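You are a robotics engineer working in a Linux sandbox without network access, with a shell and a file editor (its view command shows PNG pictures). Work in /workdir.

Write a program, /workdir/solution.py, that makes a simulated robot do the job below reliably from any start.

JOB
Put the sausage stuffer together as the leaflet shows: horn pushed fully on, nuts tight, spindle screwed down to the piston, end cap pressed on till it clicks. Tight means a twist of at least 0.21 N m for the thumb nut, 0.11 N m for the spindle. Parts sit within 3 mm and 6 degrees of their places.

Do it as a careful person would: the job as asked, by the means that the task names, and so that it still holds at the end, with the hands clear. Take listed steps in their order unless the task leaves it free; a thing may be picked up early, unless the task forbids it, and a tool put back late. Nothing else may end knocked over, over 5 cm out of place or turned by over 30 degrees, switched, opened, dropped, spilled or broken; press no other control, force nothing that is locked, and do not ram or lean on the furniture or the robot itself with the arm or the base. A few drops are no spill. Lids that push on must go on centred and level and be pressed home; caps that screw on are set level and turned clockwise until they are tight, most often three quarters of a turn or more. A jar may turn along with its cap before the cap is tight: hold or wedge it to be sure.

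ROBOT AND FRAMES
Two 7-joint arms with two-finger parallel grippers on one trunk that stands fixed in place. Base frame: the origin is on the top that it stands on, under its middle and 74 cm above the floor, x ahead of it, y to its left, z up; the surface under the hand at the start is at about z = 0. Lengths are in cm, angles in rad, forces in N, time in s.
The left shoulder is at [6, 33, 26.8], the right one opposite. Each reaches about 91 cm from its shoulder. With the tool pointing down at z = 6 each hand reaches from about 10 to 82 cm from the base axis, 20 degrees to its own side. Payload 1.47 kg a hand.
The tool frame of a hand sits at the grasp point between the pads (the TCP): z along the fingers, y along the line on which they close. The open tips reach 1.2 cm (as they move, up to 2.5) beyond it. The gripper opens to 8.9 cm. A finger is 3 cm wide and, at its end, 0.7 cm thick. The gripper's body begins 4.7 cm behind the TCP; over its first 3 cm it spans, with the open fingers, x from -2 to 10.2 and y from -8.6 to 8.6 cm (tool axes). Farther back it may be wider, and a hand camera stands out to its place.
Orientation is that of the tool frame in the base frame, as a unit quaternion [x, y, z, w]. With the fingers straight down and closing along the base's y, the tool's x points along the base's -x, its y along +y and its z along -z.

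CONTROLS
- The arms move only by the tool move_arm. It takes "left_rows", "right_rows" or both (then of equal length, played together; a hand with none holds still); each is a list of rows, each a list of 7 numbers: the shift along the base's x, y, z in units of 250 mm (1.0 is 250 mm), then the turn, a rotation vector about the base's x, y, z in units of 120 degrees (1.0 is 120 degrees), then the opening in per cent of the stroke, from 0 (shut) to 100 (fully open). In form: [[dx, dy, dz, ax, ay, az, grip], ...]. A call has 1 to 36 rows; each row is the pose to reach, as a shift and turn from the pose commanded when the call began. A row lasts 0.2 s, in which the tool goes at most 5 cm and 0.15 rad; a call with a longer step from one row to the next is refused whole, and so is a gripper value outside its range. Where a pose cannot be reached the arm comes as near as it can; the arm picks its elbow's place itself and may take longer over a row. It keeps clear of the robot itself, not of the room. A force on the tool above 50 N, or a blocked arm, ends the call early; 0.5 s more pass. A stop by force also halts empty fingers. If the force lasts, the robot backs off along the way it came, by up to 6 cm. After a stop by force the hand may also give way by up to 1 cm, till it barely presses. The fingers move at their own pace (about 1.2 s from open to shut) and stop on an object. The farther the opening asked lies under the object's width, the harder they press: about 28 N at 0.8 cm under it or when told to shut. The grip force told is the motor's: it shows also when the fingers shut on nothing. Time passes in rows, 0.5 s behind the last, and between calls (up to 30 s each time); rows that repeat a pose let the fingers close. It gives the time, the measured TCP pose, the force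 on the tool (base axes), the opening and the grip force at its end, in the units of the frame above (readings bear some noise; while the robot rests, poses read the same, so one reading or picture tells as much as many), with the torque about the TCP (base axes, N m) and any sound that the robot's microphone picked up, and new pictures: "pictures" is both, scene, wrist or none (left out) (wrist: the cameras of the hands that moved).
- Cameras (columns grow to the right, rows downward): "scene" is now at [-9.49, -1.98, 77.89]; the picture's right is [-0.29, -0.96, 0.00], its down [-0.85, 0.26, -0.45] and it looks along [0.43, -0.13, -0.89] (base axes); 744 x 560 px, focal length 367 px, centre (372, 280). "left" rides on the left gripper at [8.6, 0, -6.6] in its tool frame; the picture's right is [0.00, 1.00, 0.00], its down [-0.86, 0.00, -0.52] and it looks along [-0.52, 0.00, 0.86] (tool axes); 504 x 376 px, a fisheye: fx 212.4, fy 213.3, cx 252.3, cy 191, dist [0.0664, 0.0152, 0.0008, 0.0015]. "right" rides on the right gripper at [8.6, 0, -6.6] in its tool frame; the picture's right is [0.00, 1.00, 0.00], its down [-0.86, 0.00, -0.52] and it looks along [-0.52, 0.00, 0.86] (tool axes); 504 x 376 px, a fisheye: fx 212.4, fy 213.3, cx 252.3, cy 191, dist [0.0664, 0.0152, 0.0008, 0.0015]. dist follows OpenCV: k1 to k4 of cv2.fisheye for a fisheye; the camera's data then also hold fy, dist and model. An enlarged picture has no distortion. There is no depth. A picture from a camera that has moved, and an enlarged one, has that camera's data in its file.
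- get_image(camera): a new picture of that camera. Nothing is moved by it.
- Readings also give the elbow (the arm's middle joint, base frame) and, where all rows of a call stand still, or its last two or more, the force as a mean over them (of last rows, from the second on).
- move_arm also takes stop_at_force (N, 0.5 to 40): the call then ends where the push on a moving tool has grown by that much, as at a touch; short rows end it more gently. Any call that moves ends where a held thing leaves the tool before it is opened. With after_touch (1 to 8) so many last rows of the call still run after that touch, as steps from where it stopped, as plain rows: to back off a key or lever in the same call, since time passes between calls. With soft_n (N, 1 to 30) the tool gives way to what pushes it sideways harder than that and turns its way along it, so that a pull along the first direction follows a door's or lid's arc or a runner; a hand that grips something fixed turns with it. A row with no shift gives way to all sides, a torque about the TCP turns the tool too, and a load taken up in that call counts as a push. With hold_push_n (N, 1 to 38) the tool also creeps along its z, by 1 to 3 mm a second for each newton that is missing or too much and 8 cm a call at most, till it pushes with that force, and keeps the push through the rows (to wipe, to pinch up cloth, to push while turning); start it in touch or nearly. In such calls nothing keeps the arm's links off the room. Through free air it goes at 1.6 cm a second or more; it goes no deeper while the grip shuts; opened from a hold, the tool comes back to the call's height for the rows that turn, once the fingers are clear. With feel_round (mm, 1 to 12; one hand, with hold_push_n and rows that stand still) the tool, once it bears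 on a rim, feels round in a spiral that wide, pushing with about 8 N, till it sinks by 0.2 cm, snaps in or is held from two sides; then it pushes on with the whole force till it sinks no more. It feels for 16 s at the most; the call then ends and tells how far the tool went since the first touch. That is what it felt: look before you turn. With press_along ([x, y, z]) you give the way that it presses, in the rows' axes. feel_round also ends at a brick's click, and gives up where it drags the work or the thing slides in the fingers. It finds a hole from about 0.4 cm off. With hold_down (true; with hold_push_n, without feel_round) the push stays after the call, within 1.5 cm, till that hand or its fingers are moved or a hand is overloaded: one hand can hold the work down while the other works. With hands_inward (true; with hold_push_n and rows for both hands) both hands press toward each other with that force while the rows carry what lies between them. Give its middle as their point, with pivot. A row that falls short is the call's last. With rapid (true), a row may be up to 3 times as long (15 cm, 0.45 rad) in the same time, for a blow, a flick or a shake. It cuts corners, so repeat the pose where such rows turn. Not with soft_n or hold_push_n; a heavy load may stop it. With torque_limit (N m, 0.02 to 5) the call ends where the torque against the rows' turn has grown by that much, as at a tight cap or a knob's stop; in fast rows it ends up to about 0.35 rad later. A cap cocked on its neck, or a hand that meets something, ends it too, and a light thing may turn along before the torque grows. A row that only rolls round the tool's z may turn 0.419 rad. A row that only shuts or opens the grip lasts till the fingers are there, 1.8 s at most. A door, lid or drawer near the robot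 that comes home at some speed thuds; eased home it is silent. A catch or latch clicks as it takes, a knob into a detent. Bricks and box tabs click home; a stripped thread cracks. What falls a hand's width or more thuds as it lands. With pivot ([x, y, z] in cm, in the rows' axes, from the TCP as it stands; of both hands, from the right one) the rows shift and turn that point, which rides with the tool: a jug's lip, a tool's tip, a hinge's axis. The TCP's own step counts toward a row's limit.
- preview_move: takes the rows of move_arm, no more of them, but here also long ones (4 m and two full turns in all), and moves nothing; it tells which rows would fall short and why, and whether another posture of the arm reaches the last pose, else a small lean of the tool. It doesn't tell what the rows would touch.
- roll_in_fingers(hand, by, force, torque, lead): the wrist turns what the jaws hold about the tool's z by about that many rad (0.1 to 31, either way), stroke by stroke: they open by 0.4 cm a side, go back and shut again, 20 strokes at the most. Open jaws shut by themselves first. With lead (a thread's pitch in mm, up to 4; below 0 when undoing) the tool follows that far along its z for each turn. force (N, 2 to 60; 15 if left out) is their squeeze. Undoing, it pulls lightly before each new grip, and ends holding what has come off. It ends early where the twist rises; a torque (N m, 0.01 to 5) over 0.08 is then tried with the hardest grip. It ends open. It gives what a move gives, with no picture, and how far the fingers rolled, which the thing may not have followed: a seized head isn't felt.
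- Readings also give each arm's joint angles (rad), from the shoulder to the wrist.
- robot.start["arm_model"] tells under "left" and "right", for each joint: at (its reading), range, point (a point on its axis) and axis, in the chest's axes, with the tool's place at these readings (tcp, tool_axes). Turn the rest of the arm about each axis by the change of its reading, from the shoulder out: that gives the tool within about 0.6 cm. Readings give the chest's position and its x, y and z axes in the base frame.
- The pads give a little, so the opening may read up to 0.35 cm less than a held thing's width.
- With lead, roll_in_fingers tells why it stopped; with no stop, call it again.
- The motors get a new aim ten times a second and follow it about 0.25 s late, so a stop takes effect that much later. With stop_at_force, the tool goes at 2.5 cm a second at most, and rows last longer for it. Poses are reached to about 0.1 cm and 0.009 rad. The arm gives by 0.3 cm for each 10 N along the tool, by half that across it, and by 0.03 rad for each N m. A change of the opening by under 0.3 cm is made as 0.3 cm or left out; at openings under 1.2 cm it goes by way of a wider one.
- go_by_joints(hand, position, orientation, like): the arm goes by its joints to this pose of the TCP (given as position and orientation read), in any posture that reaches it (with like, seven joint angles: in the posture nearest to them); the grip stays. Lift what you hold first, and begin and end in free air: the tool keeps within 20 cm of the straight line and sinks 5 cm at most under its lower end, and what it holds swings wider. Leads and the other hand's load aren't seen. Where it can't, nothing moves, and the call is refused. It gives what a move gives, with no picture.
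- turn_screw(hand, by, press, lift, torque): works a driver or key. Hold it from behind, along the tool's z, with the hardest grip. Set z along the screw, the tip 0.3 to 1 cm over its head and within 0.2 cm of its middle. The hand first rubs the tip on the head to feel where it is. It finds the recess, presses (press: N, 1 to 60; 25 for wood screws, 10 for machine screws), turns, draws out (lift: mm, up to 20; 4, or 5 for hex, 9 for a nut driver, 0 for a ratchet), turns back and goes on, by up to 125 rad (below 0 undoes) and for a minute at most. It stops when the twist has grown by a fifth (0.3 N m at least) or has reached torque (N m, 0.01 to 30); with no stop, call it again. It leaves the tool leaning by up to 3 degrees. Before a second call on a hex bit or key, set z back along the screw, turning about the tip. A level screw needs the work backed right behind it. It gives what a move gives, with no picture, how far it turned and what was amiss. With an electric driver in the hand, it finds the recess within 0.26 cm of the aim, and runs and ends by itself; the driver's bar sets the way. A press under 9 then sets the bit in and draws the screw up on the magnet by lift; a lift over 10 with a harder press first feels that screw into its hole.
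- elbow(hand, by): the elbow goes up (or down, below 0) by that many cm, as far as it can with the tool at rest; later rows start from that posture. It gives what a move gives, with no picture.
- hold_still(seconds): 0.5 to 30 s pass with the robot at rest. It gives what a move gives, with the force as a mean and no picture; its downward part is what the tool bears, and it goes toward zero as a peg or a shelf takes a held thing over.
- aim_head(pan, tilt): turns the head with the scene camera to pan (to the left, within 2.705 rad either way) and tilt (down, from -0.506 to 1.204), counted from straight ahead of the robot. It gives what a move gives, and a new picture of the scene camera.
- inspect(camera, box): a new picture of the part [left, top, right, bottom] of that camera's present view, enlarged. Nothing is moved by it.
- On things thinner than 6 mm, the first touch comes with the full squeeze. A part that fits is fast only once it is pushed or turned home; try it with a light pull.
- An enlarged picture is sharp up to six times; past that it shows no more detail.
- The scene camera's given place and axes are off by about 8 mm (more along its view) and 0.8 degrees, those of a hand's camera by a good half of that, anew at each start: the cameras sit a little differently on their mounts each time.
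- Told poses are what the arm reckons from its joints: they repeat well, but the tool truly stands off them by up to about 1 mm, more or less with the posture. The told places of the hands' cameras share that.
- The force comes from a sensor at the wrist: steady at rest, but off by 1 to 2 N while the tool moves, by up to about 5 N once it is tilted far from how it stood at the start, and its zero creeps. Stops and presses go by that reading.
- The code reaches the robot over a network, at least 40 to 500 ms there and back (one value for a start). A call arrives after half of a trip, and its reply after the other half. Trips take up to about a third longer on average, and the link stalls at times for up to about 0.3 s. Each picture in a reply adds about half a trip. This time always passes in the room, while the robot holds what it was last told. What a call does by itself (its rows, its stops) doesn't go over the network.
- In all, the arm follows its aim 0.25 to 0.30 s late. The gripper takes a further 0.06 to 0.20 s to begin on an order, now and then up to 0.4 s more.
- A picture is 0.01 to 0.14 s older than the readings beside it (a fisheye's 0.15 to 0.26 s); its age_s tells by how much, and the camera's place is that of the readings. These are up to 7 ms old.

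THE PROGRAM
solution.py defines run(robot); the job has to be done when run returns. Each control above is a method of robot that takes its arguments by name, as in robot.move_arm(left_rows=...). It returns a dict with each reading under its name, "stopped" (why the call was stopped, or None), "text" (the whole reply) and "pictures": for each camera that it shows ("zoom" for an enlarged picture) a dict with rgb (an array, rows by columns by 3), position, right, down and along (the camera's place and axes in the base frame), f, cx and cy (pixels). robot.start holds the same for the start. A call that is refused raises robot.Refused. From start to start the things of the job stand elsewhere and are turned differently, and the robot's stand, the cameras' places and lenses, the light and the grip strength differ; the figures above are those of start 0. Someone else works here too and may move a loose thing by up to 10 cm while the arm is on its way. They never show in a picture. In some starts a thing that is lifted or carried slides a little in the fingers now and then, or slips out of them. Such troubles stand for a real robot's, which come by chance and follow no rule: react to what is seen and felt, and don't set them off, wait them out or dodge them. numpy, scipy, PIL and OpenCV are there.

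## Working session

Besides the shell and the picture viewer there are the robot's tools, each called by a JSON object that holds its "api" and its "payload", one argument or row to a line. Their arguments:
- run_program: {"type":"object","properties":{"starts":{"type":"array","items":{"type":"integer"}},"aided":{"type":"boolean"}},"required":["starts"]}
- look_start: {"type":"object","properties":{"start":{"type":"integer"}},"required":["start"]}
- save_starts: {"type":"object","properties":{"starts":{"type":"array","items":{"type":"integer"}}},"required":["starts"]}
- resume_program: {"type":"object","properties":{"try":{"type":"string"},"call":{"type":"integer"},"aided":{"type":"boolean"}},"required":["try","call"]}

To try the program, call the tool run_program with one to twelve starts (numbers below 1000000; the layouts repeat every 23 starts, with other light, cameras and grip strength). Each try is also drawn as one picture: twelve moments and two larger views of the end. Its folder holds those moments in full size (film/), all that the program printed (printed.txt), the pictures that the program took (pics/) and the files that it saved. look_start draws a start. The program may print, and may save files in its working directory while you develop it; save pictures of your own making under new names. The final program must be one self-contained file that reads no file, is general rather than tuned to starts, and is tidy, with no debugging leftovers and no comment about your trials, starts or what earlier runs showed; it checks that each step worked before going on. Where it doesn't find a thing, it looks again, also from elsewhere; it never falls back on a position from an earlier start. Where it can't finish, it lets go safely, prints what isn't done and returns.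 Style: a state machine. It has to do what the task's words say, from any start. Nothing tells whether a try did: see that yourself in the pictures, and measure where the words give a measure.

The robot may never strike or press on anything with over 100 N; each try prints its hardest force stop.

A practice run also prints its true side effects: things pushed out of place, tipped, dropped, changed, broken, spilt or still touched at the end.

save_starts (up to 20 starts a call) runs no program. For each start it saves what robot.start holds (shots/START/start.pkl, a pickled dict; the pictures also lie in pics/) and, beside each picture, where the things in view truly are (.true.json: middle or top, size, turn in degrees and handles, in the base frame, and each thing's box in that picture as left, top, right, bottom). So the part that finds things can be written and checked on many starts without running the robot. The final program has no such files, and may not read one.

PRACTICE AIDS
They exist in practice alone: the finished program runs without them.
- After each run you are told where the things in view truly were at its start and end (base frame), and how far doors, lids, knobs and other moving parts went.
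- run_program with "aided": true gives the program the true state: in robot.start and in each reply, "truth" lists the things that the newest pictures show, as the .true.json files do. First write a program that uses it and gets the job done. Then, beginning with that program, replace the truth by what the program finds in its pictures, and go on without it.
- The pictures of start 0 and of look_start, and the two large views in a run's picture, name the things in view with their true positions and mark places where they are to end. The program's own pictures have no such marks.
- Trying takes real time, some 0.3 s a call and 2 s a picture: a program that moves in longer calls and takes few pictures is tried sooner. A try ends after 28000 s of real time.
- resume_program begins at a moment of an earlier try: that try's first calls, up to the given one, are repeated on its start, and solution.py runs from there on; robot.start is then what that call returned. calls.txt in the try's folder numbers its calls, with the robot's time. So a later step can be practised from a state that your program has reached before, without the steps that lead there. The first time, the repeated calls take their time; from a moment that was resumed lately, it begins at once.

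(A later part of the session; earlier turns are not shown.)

```bash
cd /workdir; cat src/d_kinematics.py src/e_arm.py
```

```text
# ---------------------------------------------------------------- kinematics

STROKE = 8.88


def finger_reach(opening):
    """How far the finger tips stand beyond the TCP; they swing on 5.5 cm links."""
    return np.sqrt(5.5 ** 2 - (opening / 2 - 0.89) ** 2) - 3.0


def gripper_balls(opening):
    """Spheres (x, y, z, radius) in the tool frame that fill out the gripper."""
    tip, half = finger_reach(opening), opening / 2
    balls = []
    for side in (-1, 1):
        for x in (-1.15, 0, 1.15):
            balls.append((x, side * (half + 0.35), tip - 0.38, 0.38))
        for x in (-0.9, 0.9):
            balls += [(x, side * (half + 0.65), tip - up, 0.68) for up in (1.5, 2.5, 3.5)]
        balls += [(0, side * (half + 1.4), tip - 4.4, 1.3), (0, side * (half + 2.8), tip - 5.5, 1.0),
                  (0, side * (half + 4.0), tip - 6.5, 1.0), (0, side * (half + 3.4), tip - 7.8, 1.0),
                  (0, side * 3.2, -6.8, 2.2), (0, side * 2.3, -9.5, 3.1), (-4.3, side * 0.9, -9.0, 1.4)]
        balls += [(8.6, side * 1.0, z, 1.7) for z in (-6.4, -8.2)]
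    balls += [(0, 0, -6.8, 2.2), (-4.0, 0, -11.0, 2.0), (5.5, 0, -10.8, 1.4), (0, 0, -13.0, 4.4)]
    return np.array(balls, float)


class Chain:
    """One arm's joints and a coarse model of its links. Postures come in rows of seven angles."""

    def __init__(self, model, chest, side):
        self.side = side
        self.zero = np.array(model["at"])
        self.low, self.high = np.array(model["range"]).T
        self.points = np.array(model["point"]) + chest
        self.axes = unit(np.array(model["axis"]))
        self.tcp = np.array(model["tcp"]) + chest
        self.tool = turn(turn_of(np.array(model["tool_axes"]).T))
        self.foot = self.points[0] * vec(1, 1, 0)

    def forward(self, q):
        """Joint points, joint axes, TCP and tool axes."""
        R = np.tile(np.eye(3), (len(q), 1, 1))
        t = np.zeros((len(q), 3))
        points, axes = [], []
        for i, (point, axis) in enumerate(zip(self.points, self.axes)):
            points.append(R @ point + t)
            axes.append(R @ axis)
            R = R @ turn((q[:, i] - self.zero[i])[:, None] * axis)
            t = points[-1] - R @ point
        return np.stack(points, 1), np.stack(axes, 1), R @ self.tcp + t, R @ self.tool

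    def pose(self, q):
        _, _, p, R = self.forward(q[None])
        return Pose(p[0], R[0])

    def solve(self, q, p, R, rounds=14):
        """Postures near q, with the same elbow swivel (joint 3), at these tool poses; and which of them exist."""
        q = np.array(q, float)
        free = [0, 1, 3, 4, 5, 6]
        for _ in range(rounds):
            points, axes, at, has = self.forward(q)
            error = np.concatenate([(p - at) / 30, turn_of(R @ has.transpose(0, 2, 1))], 1)
            J = np.concatenate([np.cross(axes, at[:, None] - points) / 30, axes], 2)[:, free]
            step = np.linalg.solve(J @ J.transpose(0, 2, 1) + 1e-4 * np.eye(6), J @ error[..., None])[..., 0]
            q[:, free] += step / np.maximum(1, np.abs(step).max(1, keepdims=True) / 0.5)
        return q, np.abs(error).max(1) < 2e-3

    def postures(self, tool, swivels, flipped):
        """Elbow-up postures at a tool pose, with the wrist the usual way or turned over."""
        offset = tool.p - self.foot
        azimuth = np.arctan2(offset[1], offset[0])
        roll = self.side * (azimuth - tool_yaw(tool))
        seeds = [[self.side * azimuth - 0.8 * s, -0.2, s, 2.2, PI * flipped, -0.9 if flipped else 1.0,
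                  roll + PI * (not flipped)] for s in swivels]
        q, found = self.solve(seeds, tool.p, tool.R)
        q[:, [4, 6]] = wrap(q[:, [4, 6]])
        return q[found]

    def slack(self, q):
        """How far each posture is from its nearest joint stop."""
        return np.minimum(q - self.low, self.high - q).min(-1)

    def balls(self, q, in_tool):
        """Spheres of the trunk end, of the elbow and forearm, and of the hand: centres and radii of each group."""
        points, axes, p, R = self.forward(q)
        shoulder, upper, elbow, wrist, flange = (points[:, i] for i in (1, 2, 3, 4, 6))
        up, back = unit(upper - shoulder), -R[:, :, 2]
        fore = axes[:, 4] * np.sign(np.sum(axes[:, 4] * (wrist - elbow), 1))[:, None]
        hinge, bend, twist = (self.side * axes[:, i] for i in (1, 3, 5))
        corner = wrist - 34.2 * fore
        near = [(shoulder - drop * UP, r) for drop, r in ((26, 6.3), (21, 5.0), (16, 4.9), (11, 4.9), (6, 4.9))]
        near += [(shoulder + out * hinge + rise * up, 4.9)
                 for out, rise in ((-1.5, 0), (4, 0), (9, 0), (9, 5.5), (9, 11), (4, 11.5), (-1, 12))]
        middle = [(shoulder + 18 * up, 4.8), (upper - 4 * up, 4.8), (wrist - 6 * fore - 5 * twist, 3.6)]
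        middle += [(joint + out * bend, 4.4) for joint in (elbow, corner) for out in (1.5, -3.5, -8.3)]
        middle += [(wrist - behind * fore, 4.3) for behind in (28, 22, 17, 12)]
        hand = [(wrist - 5 * twist, 4.0), (wrist, 4.2), (flange + 10 * back, 4.4), (flange + 4 * back, 4.2)]
        groups = [(np.stack([c for c, _ in group], 1), np.array([r for _, r in group]))
                  for group in (near, middle, hand)]
        carried = p[:, None] + in_tool[:, :3] @ R.transpose(0, 2, 1)
        groups[2] = np.concatenate([groups[2][0], carried], 1), np.r_[groups[2][1], in_tool[:, 3]]
        return groups


def gap_between(a, b):
    """Least gap between two groups of spheres, for each posture."""
    apart = np.linalg.norm(a[0][:, :, None] - b[0][:, None], axis=-1)
    return (apart - a[1][:, None] - b[1]).min((1, 2))


def joined(groups):
    return np.concatenate([c for c, _ in groups], 1), np.concatenate([r for _, r in groups])


# ---------------------------------------------------------------------- arms

class Trouble(Exception):
    """A step did not go as planned."""


SWIVELS = (0.0, -0.35, 0.35, -0.7, 0.7, -1.1, 1.1)
MAST = [drum(4.2, 0, 62), drum(6.0, 0, 2), box((-16, 2), (-8, 8), (62, 90))]
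TABLE = box((-150, 150), (-150, 150), (-10, 0))


class Arm:
    """Readings, clearance and motion of one arm."""

    def __init__(self, cell, name):
        start = cell.robot.start
        self.cell, self.name = cell, name
        self.chain = Chain(start["arm_model"][name], np.array(start["chest position"]), 1 if name == "right" else -1)
        self.read(start)
        self.grip = self.opening
        self.load = np.zeros((0, 4))
        self.lens = start["pictures"][name]
        self.eye = self.tool.inverse() @ Picture(self.lens).told
        self.mount = np.zeros(6)

    def read(self, reply):
        def get(key):
            return np.array(reply[f"{self.name}_{key}"])
        self.tool = Pose(get("position"), Rotation.from_quat(get("orientation")).as_matrix())
        self.q, self.force, self.moment = get("joint angles"), get("ft_force"), get("moment")
        self.opening, self.squeeze = float(get("opening")), float(get("grip_force"))

    @property
    def other(self):
        return self.cell.arms["left" if self.name == "right" else "right"]

    def in_tool(self):
        return np.concatenate([gripper_balls(self.opening), self.load])

    def body(self, q=None):
        return joined(self.chain.balls((self.q if q is None else q)[None], self.in_tool()))

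    def safety(self, q, in_tool, things, other):
        """The least clearance of each posture, in units of the clearance wanted there."""
        near, middle, hand = self.chain.balls(q, in_tool)
        centres, radii = joined([(near[0][:, 5:], near[1][5:]), middle, hand])
        upper_arm, forearm = (middle[0][:, :2], middle[1][:2]), (middle[0][:, -2:], middle[1][-2:])
        return np.min([
            gap_between(hand, joined([near, upper_arm])) / 3.0,
            gap_between(forearm, near) / 1.0,
            gap_between((centres, radii), other) / 3.0,
            (self.cell.room.distance(centres) - radii).min(1) / 2.5,
            (things.distance(hand[0]) - hand[1]).min(1) / 0.8,
            (self.chain.slack(q) - 0.01) / 0.08], 0)

    def route(self, goal, things):
        """The safest of a few joint-space routes to a posture, as a list of postures, and its safety."""
        in_tool, other = self.in_tool(), self.other.body()
        ends = np.array([self.q, goal])
        _, _, places, axes = self.chain.forward(ends)
        routes = [ends]
        for height in (22, 31, 40):
            for reach in (None, 36.0):
                offset = (places - self.chain.foot) * vec(1, 1, 0)
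                if reach:
                    offset = unit(offset) * reach
                above = places * vec(1, 1, 0) + np.maximum(places[:, 2:], height) * UP
                lifted, ok = self.chain.solve(ends, above, axes)
                drawn, ok_too = self.chain.solve(lifted, self.chain.foot + offset + above * UP, axes)
                if ok.all() and ok_too.all():
                    routes.append(np.array([ends[0], lifted[0], drawn[0], drawn[1], lifted[1], ends[1]]))
                    routes.append(np.array([ends[0], drawn[0], drawn[1], ends[1]]))
        wanted = min(2.0, 0.9 * self.safety(ends, in_tool, things, other).min())
        best = None, -np.inf
        for route in sorted(routes, key=lambda r: np.linalg.norm(np.diff(r, axis=0), axis=1).sum()):
            q = np.concatenate([np.linspace(a, b, 2 + int(np.abs(b - a).max() / 0.04))
                                for a, b in zip(route, route[1:])])
            safety = self.safety(q, in_tool, things, other)
            away = np.minimum(np.abs(q - ends[0]).max(1), np.abs(q - ends[1]).max(1)) > 0.3
            score = min(safety.min() / max(wanted, 0.05), safety[away].min(initial=9) / 1.5)
            if score > best[1]:
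                best = route, score
            if score >= 1:
                break
        return best

    def follow(self, route):
        """Goes through a route by joints, in legs short enough to be taken as they are planned."""
        for a, b in zip(route, route[1:]):
            change = np.abs(b - a)
            legs = int(np.ceil(max(change[:6].max() / 0.8, change[6] / 2.4))) if change.max() > 2e-3 else 0
            for q in np.linspace(a, b, legs + 1)[1:]:
                tool = self.chain.pose(q)
                try:
                    reply = self.cell.call("go_by_joints", hand=self.name, position=tool.p.tolist(), like=q.tolist(),
                                           orientation=Rotation.from_matrix(tool.R).as_quat().tolist())
                except self.cell.robot.Refused as refusal:
                    raise Trouble(f"the {self.name} arm has no way there: {refusal}")
                if reply["stopped"] or np.abs(self.q - q).max() > 0.5:
                    raise Trouble(f"the {self.name} arm left its route: {reply['stopped']}")

    def row(self, tool, grip=None):
        """The move_arm row that leads from the present pose to this one."""
        grip = self.grip if grip is None else grip
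        return [*((tool.p - self.tool.p) / 25), *(turn_of(tool.R @ self.tool.R.T) / (2 * PI / 3)),
                float(np.clip(100 * grip / STROKE, 0, 100))]

    def move(self, tool, step=3.0, rest=0, **options):
        """Goes straight to a pose, `step` cm a row, and stays there for `rest` rows."""
        last = np.array(self.row(tool))
        count = max(1, np.linalg.norm(last[:3]) * 25 / step, np.linalg.norm(last[3:6]) * (2 * PI / 3) / 0.12)
        count = min(int(np.ceil(count)), 36 - rest)
        shares = np.minimum(np.arange(1, count + rest + 1) / count, 1)
        rows = [[*(last[:6] * share).tolist(), last[6]] for share in shares]
        return self.cell.call("move_arm", **{f"{self.name}_rows": rows}, **options)

        self.grip = opening
        return self.cell.call("move_arm", **{f"{self.name}_rows": [self.row(self.tool)]})

    def look(self, points):
        """An enlarged picture of the hand's camera that takes in these points."""
        camera = (self.tool @ self.eye).nudged(self.mount)
        return Picture(self.cell.enlarge(self.name, self.lens, camera.inverse() @ points), self.mount)


class Cell:
    """The robot with its two arms and the fixed room around it."""

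    def __init__(self, robot):
        self.robot = robot
        self.room = Solids(MAST)
        self.arms = {name: Arm(self, name) for name in HANDS}

    def call(self, control, **arguments):
        reply = getattr(self.robot, control)(**arguments)
        for arm in self.arms.values():
            arm.read(reply)
        return reply

    def enlarge(self, camera, lens, local):
        size = np.array(lens["rgb"].shape[1::-1])
        pixels = lens_pixels(lens, local)
        low, high = np.clip(pixels.min(0) - 2, 0, size - 12), np.clip(pixels.max(0) + 2, 12, size)
        high = np.maximum(high, low + 12)
        return self.robot.inspect(camera=camera, box=[int(v) for v in (*low, *high)])["pictures"]["zoom"]
```

```bash
cd /workdir; cat dev/aid.py dev/e4.py dev/measure.py dev/m3.py dev/truth.py
```

```text
# ---- development only
import pickle, time
ROUGH={'stuffer base':[box((-8,8),(-9.5,9.5),(0,1.6)),drum(.9,0,15.8,-6,4.5),drum(.9,0,15.8,6,4.5),box((-2,2),(0,2),(0,5))],
 'stuffer barrel':[box((-3,3),(-4.7,4.7),(0,10))],'spindle':[drum(1.5,0,12.4)],'parts rest':[box((-6,6),(-5,5),(0,4))],
 'leaflet':[box((-21,21),(-9.7,9.7),(0,9)),box((-21,21),(-6,9.7),(0,18)),box((-21,21),(-2,9.7),(0,26.5))],
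 'crank':[box((-4.5,4.5),(-1.2,1.2),(0,4.4))],'piston':[drum(2.7,0,4.2)],'drip dish':[drum(2.6,0,2.2)]}
def truth_solids(truth,skip=()):
    out=[TABLE]
    for t in truth:
        if t['name'] in ROUGH and t['name'] not in skip: out+=placed(Pose.flat(*t['centre'][:2],0,np.radians(t['yaw'])),ROUGH[t['name']])
    return Solids(out)
def extra(r): return [l for l in r['text'].split('\n') if not l.startswith(('left','right','chest','head','time')) or 'short' in l]
def brief(arm,r): return f"t{r['time']} p{np.round(arm.tool.p,2)} F{arm.force} M{arm.moment} o{arm.opening} g{arm.squeeze} {extra(r)}"
def goto(arm,tool,things,minsafe=0.7):
    q=arm.chain.postures(tool,SWIVELS,False)
    if not len(q): return False
    s=arm.safety(q,arm.in_tool(),things,arm.other.body())
    cost=-np.minimum(s,1.5)*10+np.abs(q[:,2])+0.2*np.abs(q-arm.q).sum(1)
    i=np.argmin(cost)
    if s[i]<minsafe: return False
    route,score=arm.route(q[i],things)
    if score<0.3: print('no route',score); return False
    arm.follow(route); return True
def view_pose(P,yaw,dist,lean):
    t=tool_down((0,0,0),yaw,lean); return t.shifted(np.array(P)-t@(vec(8.6,0,-6.6)+dist*vec(-.52,0,.856)))
def cube(P,r): return np.array(P)+r*np.array([[1,0,0],[-1,0,0],[0,1,0],[0,-1,0],[0,0,1],[0,0,-1]])*1.1
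SHOTS=[]
def shot(arm,points,tag):
    d=arm.cell.enlarge(arm.name,arm.lens,(arm.tool@arm.eye).nudged(arm.mount).inverse()@points)
    d.update(tag=tag,hand=arm.name,tool=(arm.tool.p,arm.tool.R),opening=arm.opening); SHOTS.append(d); return d
def save_shots(): pickle.dump(SHOTS,open('shots.pkl','wb'))
def run(robot):
    cell=Cell(robot); truth=robot.start['truth']; things=truth_solids(truth)
    cell.room=Solids(MAST+[box((-100,100),(-100,-58),(0,200)),box((71,100),(-100,100),(0,200))])
    L,R=cell.arms['left'],cell.arms['right']
    T={t['name']:t for t in truth}
    t0=time.time()
    try:
        goto(L,tool_down((30,45,38),PI),things)
        goto(R,tool_down((30,-10,33),2.0),things)
        for d in ([3,2,-1],[.03,0,0],[0,-.03,0],[0,0,.03],[-.1,.1,0],[-5,0,0]):
            goal=R.tool.shifted(d); R.move(goal); a=R.tool.p-goal.p
            cell.call('hold_still',seconds=.5); b=R.tool.p-goal.p
            cell.call('hold_still',seconds=1.5); print(d,a.round(2),b.round(2),(R.tool.p-goal.p).round(2),turn_of(R.tool.R@goal.R.T).round(4))
        def series(arm,name,P,r,views,pts=None):
            n=0
            for yaw,dist,lean in views:
                if goto(arm,view_pose(P,yaw,dist,lean),things):
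                    cell.call('hold_still',seconds=.6); shot(arm,cube(P,r) if pts is None else pts,name); n+=1
            print(name,n,len(views),round(time.time()-t0))
        B=Pose.flat(29.3,4.2,0,np.radians(-93))
        pts=B@np.array([[x,y,0] for x in(-8.5,8.5) for y in(-10,10)]+[[x,4.5,16.5] for x in (-7,7)])
        series(R,'base',B@vec(0,2,6),0,[(y,30,0) for y in (2.2,3.1,-2.2,-1.2,-.2)]+[(-.3,31,.45),(2.0,33,.45),(2.6,33,-.35)],pts)
        series(R,'recess',B@vec(0,3,2),4.5,[(-.05,28,0),(3.1,28,0),(2.3,30,.4),(-.05,30,.5)])
        series(R,'stud',B@vec(6,4.5,14),2.2,[(2.0,20,.5),(2.5,18,0),(-1,18,0)])
        series(R,'barrel',[27.7,-15,6],6.5,[(1.4,24,0),(2.4,25,.4),(3.0,25,.4),(-2,24,0),(1.4,25,.6)])
        series(R,'piston',[17.9,-11.7,2],3.2,[(2.4,22,0),(3.1,24,.3),(-2.2,22,0),(2.6,24,.5)])
        series(R,'dish',[39.4,-23.7,1],3.2,[(1.0,22,0),(-1,22,.3),(-2.2,22,0),(1.4,22,.55)])
        series(R,'bar',[36.3,-41.8,.6],8,[(-1.5,22,0),(-.7,22,.3),(3,22,0),(-1.2,22,.5)])
        series(R,'nut',[41.6,-9.2,.7],2,[(1.2,24,0),(1.2,24,.4),(2.5,24,0)])
        goto(R,tool_down((36,-30,38),PI),things)
        series(L,'base',B@vec(0,2,6),0,[(y,30,0) for y in (-2.2,3.1,2.2,1.2,.2)]+[(-2.0,33,.45),(-2.6,33,-.35)],pts)
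        series(L,'rest',[34.9,24.5,4],8.5,[(-2.0,28,0),(3.1,28,0),(1.5,28,0),(-1.4,28,.45),(3.1,30,.3)])
        series(L,'spindle',[35.6,21.1,10],3,[(-2.0,18,0),(3.1,18,0),(1.5,18,.3),(-1.4,20,.6),(3.0,20,.6)])
        series(L,'horn',[34.4,27.5,2.7],4.6,[(-1.4,24,0),(3.3,24,.45),(-1.0,25,.45),(2.6,24,0)])
        series(L,'crank',[49.8,28.9,2],5,[(-1.4,22,0),(-.9,22,.45),(3,22,0),(1.4,24,0)])
        series(L,'ring',[44.4,37.6,.4],2,[(-1.4,20,0),(-1.4,20,.45),(3,20,0)])
        goto(L,tool_down((34,45,40),PI),things)
        series(R,'cap',[15.7,29.2,.9],2,[(2.0,24,0),(2.4,24,.4),(2.8,24,0)])
    finally: save_shots()
import pickle,sys
for f in ('a_geometry','b_pictures'): exec(open(f'/workdir/src/{f}.py').read())
from scipy.optimize import least_squares
S=pickle.load(open('/workdir/runs/008_start4/shots.pkl','rb'))
try: MOUNT=pickle.load(open('/workdir/dev/mount4.pkl','rb'))
except Exception: MOUNT={'left':np.zeros(6),'right':np.zeros(6)}
def measure(idx,build,init,fixed=(),cal=False,reaches=(10,6,4,3,2,2),perview=0.0,quiet=False,S=S):
    """build(d)->(shape,pose)"""
    names=[k for k in init if k not in fixed]; pics=[Picture(S[i]) for i in idx]; n=len(names)
    x=np.r_[[init[k] for k in names],MOUNT['left'],MOUNT['right'],np.zeros(3*len(idx))]; x0=x.copy()
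    def unpack(x):
        d=dict(init); d.update(zip(names,x)); sh,pose=build(d)
        cams=[p.told.nudged(x[n:n+6] if S[i]['hand']=='left' else x[n+6:n+12]).shifted(x[n+12+3*k:n+15+3*k]) for k,(p,i) in enumerate(zip(pics,idx))]
        return d,sh,pose,cams
    sig=np.r_[np.full(n,1.0),np.tile([.5,.5,.5,.01,.01,.01] if cal else [1e-5]*6,2),np.full(3*len(idx),max(perview,1e-5))]
    for reach in reaches:
        d,sh,pose,cams=unpack(x); marks=[]
        for p,c in zip(pics,cams):
            P,T=sh.outline(pose.inverse()@c.p); W=pose@P
            m=p.inside(p.project(W,c),4)&~hidden(W,c.p,placed(pose,sh.solids))
            u,nn=across(p,pose,P[m],T[m],c); off,cl=find_edges(p,u,nn,reach)
            marks.append((m,u+off[:,None]*nn,nn,cl))
        def res(x):
            d,sh,pose,cams=unpack(x)
            return np.concatenate([np.sum((p.project(pose@sh.outline(pose.inverse()@c.p)[0][m],c)-t)*nn,1) for p,c,(m,t,nn,cl) in zip(pics,cams,marks)])
        cl=np.concatenate([m[3] for m in marks])
        r=res(x); J=np.stack([(res(x+1e-4*e)-r)/1e-4 if s>1e-4 else 0*r for e,s in zip(np.eye(len(x)),sig)],1); dx=np.zeros(len(x))
        for _ in range(6):
            rr=r+J@dx; w=cl/(1+(rr/(0.3*reach))**2)**2
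            dx=-np.linalg.solve(J.T@(w[:,None]*J)+np.diag(1/sig**2),J.T@(w*r)+(x-x0)/sig**2)
        x=x+dx
    d,sh,pose,cams=unpack(x); r=res(x)
    if not quiet: print({k:round(float(d[k]),3) for k in names},'med',np.median(np.abs(r[cl>.5])).round(2),'inl',np.mean(np.abs(r)<1).round(2))
    if cal: MOUNT['left'],MOUNT['right']=x[n:n+6],x[n+6:n+12]; print('mount',x[n:n+12].round(4))
    if perview and not quiet: print('per view',x[n+12:].reshape(-1,3).std(0).round(3))
    return d,sh,pose,cams,pics
def draw(out,sel=None,cols=4,sc=1.0,name='s'):
    d,sh,pose,cams,pics=out; ims=[]
    for k,(p,c) in enumerate(zip(pics,cams)):
        if sel is not None and k not in sel: continue
        im=cv2.resize(p.rgb[:,:,::-1].astype(np.uint8),None,fx=sc,fy=sc,interpolation=cv2.INTER_CUBIC).copy()
        P,T=visible_outline(p,sh,pose,camera=c)
        for u in p.project(pose@P,c): cv2.circle(im,tuple(int(v) for v in np.round(((u+.5)*sc-.5)*16)),12,(0,255,0),-1,cv2.LINE_AA,4)
        ims.append(im)
    while len(ims)%cols: ims.append(ims[0]*0)
    cv2.imwrite(f'/workdir/pics/{name}.png',np.vstack([np.hstack(ims[i:i+cols]) for i in range(0,len(ims),cols)]))
def ortho(i,frame,ax,lo,hi,k=30,grid=1.0,S=S):
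    """view i rectified on the plane of frame's axes ax (2 idx) through its origin"""
    p=Picture(S[i],MOUNT[S[i]['hand']]); A,B=np.meshgrid(np.arange(lo[0],hi[0],1/k),np.arange(hi[1],lo[1],-1/k))
    P=np.zeros(A.shape+(3,)); P[...,ax[0]]=A; P[...,ax[1]]=B
    im=sample(p.rgb,p.project(frame@P))[:,:,::-1].astype(np.uint8).copy(); ov=im.copy()
    for v in np.arange(np.ceil(lo[0]),hi[0],grid): x=int(round((v-lo[0])*k)); cv2.line(ov,(x,0),(x,9999),(255,255,0) if v else (0,0,255),1); cv2.putText(im,f'{v:g}',(x+1,10),0,.35,(0,255,255),1)
    for v in np.arange(np.ceil(lo[1]),hi[1],grid): y=int(round((hi[1]-v)*k)); cv2.line(ov,(0,y),(9999,y),(255,255,0) if v else (0,0,255),1); cv2.putText(im,f'{v:g}',(1,y-1),0,.35,(0,255,255),1)
    return cv2.addWeighted(im,.7,ov,.3,0)
exec(open('/workdir/dev/measure.py').read())
Z=0.11
def P(d): return Pose.flat(d['x'],d['y'],Z,d.get('a',0))
outs=[]
def go(name,idx,f,I,fixed='',sel=0,reaches=(14,8,5,3,2,2)):
    print(name,end=' '); o=measure(idx,lambda d:(f(d),P(d)),I,fixed=fixed.split(),reaches=reaches,perview=.02); 
    draw(o,[sel],cols=1,name='t'); outs.append(cv2.imread('pics/t.png')); return o
ALONG=lambda z: Pose((0,0,z),turn(vec(PI/2,0,0)))   # its z runs along -y
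def barrel(d):
    sp=ALONG(d['sz'])
    return Shape([circle(d['ro'],d['top']),circle(d['ri'],d['top']),circle(d['rc'],d['zc']),Flank(d['ro'],1,d['ro'],9),
      Flank(d['sr'],3.3,d['sr'],d['sl']-.3,sp),moved(sp,circle(d['hr'],d['sl'],count=20))],[drum(2.97,0,9.7)]+placed(sp,[drum(.77,0,d['sl']-.05)]))
go('barrel',range(13,18),barrel,dict(x=27.7,y=-15,a=np.radians(-8),ro=3,top=10,ri=2.85,rc=2.7,zc=9.85,sz=4.4,sr=.8,sl=6.4,hr=.55),sel=1)
go('piston',[18,20,21],lambda d:Shape([circle(d['r'],d['h']),circle(d['rt'],d['top'],count=24),Flank(d['rs'],1.6,d['rs'],4)],[drum(2.6,0,d['h']-.02),drum(.87,0,4.1)]),dict(x=17.9,y=-11.7,r=2.65,h=1.1,rt=.8,top=4.2,rs=.9))
go('dish',range(22,26),lambda d:Shape([circle(d['r'],d['h']),circle(d['ri'],d['h']),Flank(d['rb'],.1,d['rb'],.7)],[drum(2.2,0,2.1)]),dict(x=39.4,y=-23.7,r=2.6,h=2.2,ri=2.3,rb=2.3))
go('bar',range(26,29),lambda d:Shape([polygon([(-d['l'],-d['w']),(d['l'],-d['w']),(d['l'],d['w']),(-d['l'],d['w'])],d['h']),circle(d['rm'],d['h'],count=16)]+[circle(d['re'],d['h'],s*5.8,count=16) for s in(-1,1)],[]),dict(x=36.3,y=-41.8,a=np.radians(-88),l=7.5,w=1.6,h=1.2,rm=.7,re=.55),reaches=(6,4,3,2,2))
go('nut',range(29,32),lambda d:Shape([circle(d['r'],d['h'],count=97),circle(d['ri'],d['h'],count=24)],[]),dict(x=41.6,y=-9.2,r=1.47,h=1.4,ri=.42),reaches=(14,8,5,4))
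go('ring',range(57,60),lambda d:Shape([circle(d['r'],d['h']),circle(d['ri'],d['h'],count=24)],[]),dict(x=44.4,y=37.6,r=1.3,h=.8,ri=.64))
def hexa(r,a): return [(r*np.cos(a+k*PI/3),r*np.sin(a+k*PI/3)) for k in range(6)]
def crank(d):
    L=d['L']
    return Shape([circle(d['r'],d['h']),polygon(hexa(d['hx'],d['ha']),d['h'],4),line((1.3,d['w'],d['t']),(5.3,d['w'],d['t'])),line((1.3,-d['w'],d['t']),(5.3,-d['w'],d['t'])),
       Flank(d['k0'],.8,d['k1'],3.8,Pose((L,0,0))),circle(d['kt'],d['kh'],L,0,16),circle(d['k1'],d['kz'],L,0,24)],[drum(1.1,0,.9),drum(.75,0,4.2,L),drum(.95,3,4,L)])
go('crank',range(53,57),crank,dict(x=49.8+3.3,y=28.9+.23,a=np.radians(-176),L=6.7,r=1.15,h=1.0,hx=.56,ha=0,w=.6,t=.5,k0=.75,k1=1.0,kt=.7,kh=4.4,kz=4.0),sel=1,reaches=(25,14,8,5,3,2,2))
def horn(d):
    ax=Pose((0,0,d['z']),turn(vec(PI/2,0,0)))
    return Shape([Flank(d['r0'],-4,d['r0'],d['a0'],ax),Flank(d['r0'],d['a0'],d['r1'],d['a1'],ax),Flank(d['r1'],d['a1'],d['r2'],4.1,ax),moved(ax,circle(d['r0'],-d['e'])),moved(ax,circle(d['r2'],d['e'])),moved(ax,circle(d['ri'],-d['e']))],
      placed(ax,[drum(1.22,-4.07,-1.7),drum(.68,-4,4.07)]))
go('horn',[39,40,41,42,49,50,51,52],horn,dict(x=34.4,y=27.5,a=np.radians(-79),z=2.65,r0=1.25,a0=-1.6,r1=.75,a1=0,r2=.7,e=4.1,ri=1.0),sel=5)
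def spindle(d):
    return Shape([circle(d['r'],d['h'],count=97),Flank(d['rp'],11.5,d['rp'],12.2),circle(d['rt'],d['top'],count=16),Flank(d['rr'],9.7,d['rr'],10.3),polygon(hexa(d['hx'],d['a']*0+d['ha']),d['hz'],4)],[drum(1.3,8.4,9.58),drum(.57,0,10.38),drum(.45,0,11.3),drum(.38,0,12.3)])
go('spindle',range(44,49),spindle,dict(x=35.6,y=21.1,a=np.radians(-79),r=1.37,h=9.6,rp=.4,rt=.28,top=12.4,rr=.6,hx=.52,ha=0,hz=11.4),fixed='a',reaches=(14,8,5,4,3))
cv2.imwrite('pics/s.png',np.vstack([np.hstack((outs+[outs[0]*0])[i:i+5]) for i in (0,5)]))
import json,numpy as np
def layout(s):
    T={}
    for c in ['scene','right','left']:
        for t in json.load(open(f'/workdir/shots/{s%23}/pics/000_{c}.true.json'))['things']:
            T[(t['name'],tuple(t['centre']))]=t
    return list(T.values())
```

View /workdir/start0/pics/000_scene.png

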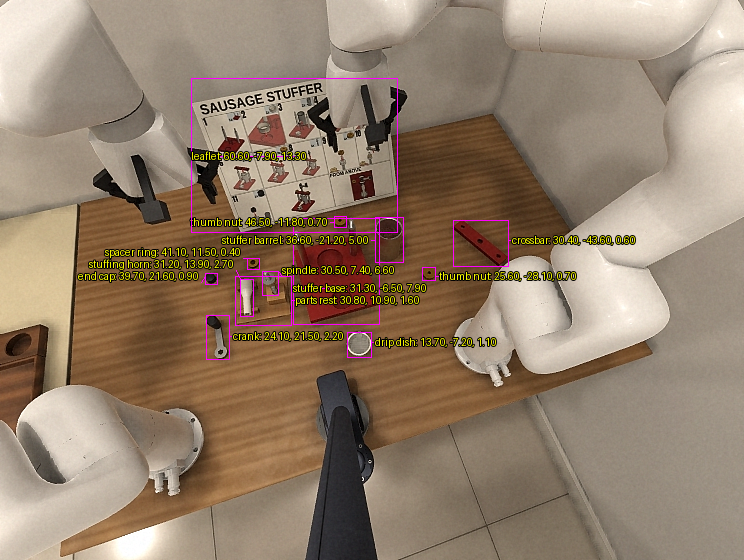

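```bash
cd /workdir; ls pics runs runs/*; sed -i "s/dict(x=27.7,y=-15,a=np.radians(-8)/dict(x=27.94,y=-13.32,a=np.radians(-8)/" dev/m3.py; python dev/m3.py; cat tab.txt | head -40
```

```text
pics:
layouts.png
leaf.png
s.png
t.png

runs:
003_start1
004_start0
005_start0
006_start0
007_start0
008_start4

runs/003_start1:
pics

runs/004_start0:
calls.txt
film
film.png
pics
printed.txt
solution.py

runs/005_start0:
calls.txt
film
film.png
pics
printed.txt
solution.py

runs/006_start0:
calls.txt
film
film.png
pics
printed.txt
shots.pkl
solution.py

runs/007_start0:
calls.txt
film
film.png
log.pkl
pics
printed.txt
solution.py

runs/008_start4:
calls.txt
film
film.png
pics
printed.txt
shots.pkl
solution.py
barrel {'x': 27.866, 'y': -13.271, 'a': -0.143, 'ro': 3.006, 'top': 9.967, 'ri': 2.815, 'rc': 2.693, 'zc': 9.816, 'sz': 4.152, 'sr': 0.796, 'sl': 6.438, 'hr': 0.541} med 0.14 inl 0.88
per view [0.006 0.008 0.014]
piston {'x': 17.891, 'y': -11.663, 'r': 2.635, 'h': 1.146, 'rt': 0.801, 'top': 4.149, 'rs': 0.896} med 0.16 inl 0.82
per view [0.007 0.007 0.005]
dish {'x': 39.363, 'y': -23.713, 'r': 2.608, 'h': 2.17, 'ri': 2.299, 'rb': 2.307} med 0.15 inl 0.93
per view [0.01  0.008 0.008]
bar {'x': 36.235, 'y': -41.797, 'a': -1.543, 'l': 7.509, 'w': 1.587, 'h': 1.114, 'rm': 0.621, 're': 0.429} med 0.37 inl 0.74
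per view [0.002 0.009 0.006]
nut {'x': 41.582, 'y': -9.197, 'r': 1.495, 'h': 1.345, 'ri': 0.427} med 0.62 inl 0.65
per view [0.011 0.004 0.005]
ring {'x': 44.401, 'y': 37.549, 'r': 1.3, 'h': 0.826, 'ri': 0.643} med 0.08 inl 1.0
per view [0.017 0.003 0.01 ]
crank {'x': 52.868, 'y': 29.032, 'a': -3.08, 'L': 6.402, 'r': 1.3, 'h': 1.011, 'hx': 0.611, 'ha': 0.001, 'w': 0.689, 't': 0.643, 'k0': 0.929, 'k1': 1.151, 'kt': 0.801, 'kh': 4.402, 'kz': 3.996} med 0.11 inl 0.9
per view [0.009 0.014 0.011]
horn {'x': 34.365, 'y': 27.409, 'a': -1.373, 'z': 2.668, 'r0': 1.3, 'a0': -1.58, 'r1': 0.777, 'a1': 0.098, 'r2': 0.775, 'e': 4.103, 'ri': 1.296} med 0.15 inl 0.9
per view [0.01  0.013 0.011]
spindle {'x': 35.537, 'y': 21.041, 'r': 1.389, 'h': 9.555, 'rp': 0.401, 'rt': 0.3, 'top': 12.399, 'rr': 0.601, 'hx': 0.475, 'ha': 0.016, 'hz': 11.397} med 0.39 inl 0.77
per view [0.009 0.017 0.012]
--- start 0
  crank           [24.1, 21.5, 2.2] [8.9, 2.3, 4.4] 1.0 0 [0.0, 4.4] {}
  crossbar        [30.4, -43.6, 0.6] [15.0, 3.2, 1.2] 25.0 0 [0.0, 1.2] {}
  drip dish       [13.7, -7.2, 1.1] [5.2, 5.2, 2.2] 109.0 0 [0.0, 2.2] {}
  end cap         [39.7, 21.6, 0.9] [2.2, 2.2, 1.7] 91.0 0 [0.0, 1.7] {}
  leaflet         [60.6, -7.9, 13.3] [42.0, 19.3, 26.5] -90.0 0 [0.0, 26.5] {}
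  parts rest      [30.8, 10.9, 1.6] [12.0, 10.0, 3.2] -96.0 0 [0.0, 3.2] {}
  piston          [11.6, -46.2, 2.1] [5.3, 5.3, 4.2] -88.0 0 [0.0, 4.2] {}
  spacer ring     [41.1, 11.5, 0.4] [2.6, 2.6, 0.8] -155.0 0 [0.0, 0.8] {}
  spindle         [30.5, 7.4, 6.6] [2.8, 2.8, 11.6] -96.0 0 [0.8, 12.4] {}
  stuffer barrel  [36.6, -21.2, 5.0] [6.0, 9.4, 10.0] 72.0 0 [0.0, 10.0] {}
  stuffer base    [31.3, -6.5, 7.9] [16.0, 19.0, 15.8] -90.0 0 [0.0, 15.8] {}
  stuffing horn   [31.2, 13.9, 2.7] [2.5, 2.5, 8.2] -96.0 90 [1.4, 3.9] {}
  thumb nut       [25.6, -28.1, 0.7] [3.0, 3.0, 1.4] -2.0 0 [0.0, 1.4] {}
  thumb nut       [46.5, -11.8, 0.7] [3.0, 3.0, 1.4] 144.0 0 [0.0, 1.4] {}
--- start 1
  crank           [32.3, 17.2, 2.2] [8.9, 2.3, 4.4] -36.0 0 [0.0, 4.4] {}
  crossbar        [43.3, -40.6, 0.6] [15.0, 3.2, 1.2] -96.0 0 [0.0, 1.2] {}
  drip dish       [30.7, -53.0, 1.1] [5.2, 5.2, 2.2] -72.0 0 [0.0, 2.2] {}
  end cap         [46.7, 16.1, 0.9] [2.2, 2.2, 1.7] 89.0 0 [0.0, 1.7] {}
  leaflet         [61.2, -19.6, 13.3] [42.0, 19.3, 26.5] -92.0 0 [0.0, 26.5] {}
  parts rest      [39.0, 1.0, 1.6] [12.0, 10.0, 3.2] -60.0 0 [0.0, 3.2] {}
  piston          [18.4, -38.1, 2.1] [5.3, 5.3, 4.2] -67.0 0 [0.0, 4.2] {}
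  spacer ring     [8.0, -4.4, 0.4] [2.6, 2.6, 0.8] 166.0 0 [0.0, 0.8] {}
  spindle         [40.8, -2.0, 6.6] [2.8, 2.8, 11.6] -60.0 0 [0.8, 12.4] {}
  stuffer barrel  [32.2, -37.3, 5.0] [6.0, 9.4, 10.0] 84.0 0 [0.0, 10.0] {}
  stuffer base    [28.9, -17.4, 7.9] [16.0, 19.0, 15.8] -93.0 0 [0.0, 15.8] {}
  stuffing horn   [37.6, 3.6, 2.7] [2.5, 2.5, 8.2] -60.0 90 [1.4, 3.9] {}
  thumb nut       [13.1, -23.2, 0.7] [3.0, 3.0, 1.4] -130.0 0 [0.0, 1.4] {}
  thumb nut       [38.3, -52.8, 0.7] [3.0, 3.0, 1.4] 148.0 0 [0.0, 1.4] {}
--- start 2
  crank           [20.6, 47.0, 2.2] [8.9, 2.3, 4.4] -58.0 0 [0.0, 4.4] {}
  crossbar        [44.9, -16.6, 0.6] [15.0, 3.2, 1.2] 80.0 0 [0.0, 1.2] {}
  drip dish       [21.0, 13.6, 1.1] [5.2, 5.2, 2.2] 40.0 0 [0.0, 2.2] {}
  end cap         [13.5, 27.8, 0.9] [2.2, 2.2, 1.7] -163.0 0 [0.0, 1.7] {}
  leaflet         [60.5, 13.3, 13.3] [42.0, 19.3, 26.5] -88.0 0 [0.0, 26.5] {}
  parts rest      [27.4, 30.5, 1.6] [12.0, 10.0, 3.2] -90.0 0 [0.0, 3.2] {}
  piston          [10.7, -22.6, 2.1] [5.3, 5.3, 4.2] -131.0 0 [0.0, 4.2] {}
  spacer ring     [45.5, 40.6, 0.4] [2.6, 2.6, 0.8] 10.0 0 [0.0, 0.8] {}
  spindle         [27.4, 27.0, 6.6] [2.8, 2.8, 11.6] -90.0 0 [0.8, 12.4] {}
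```

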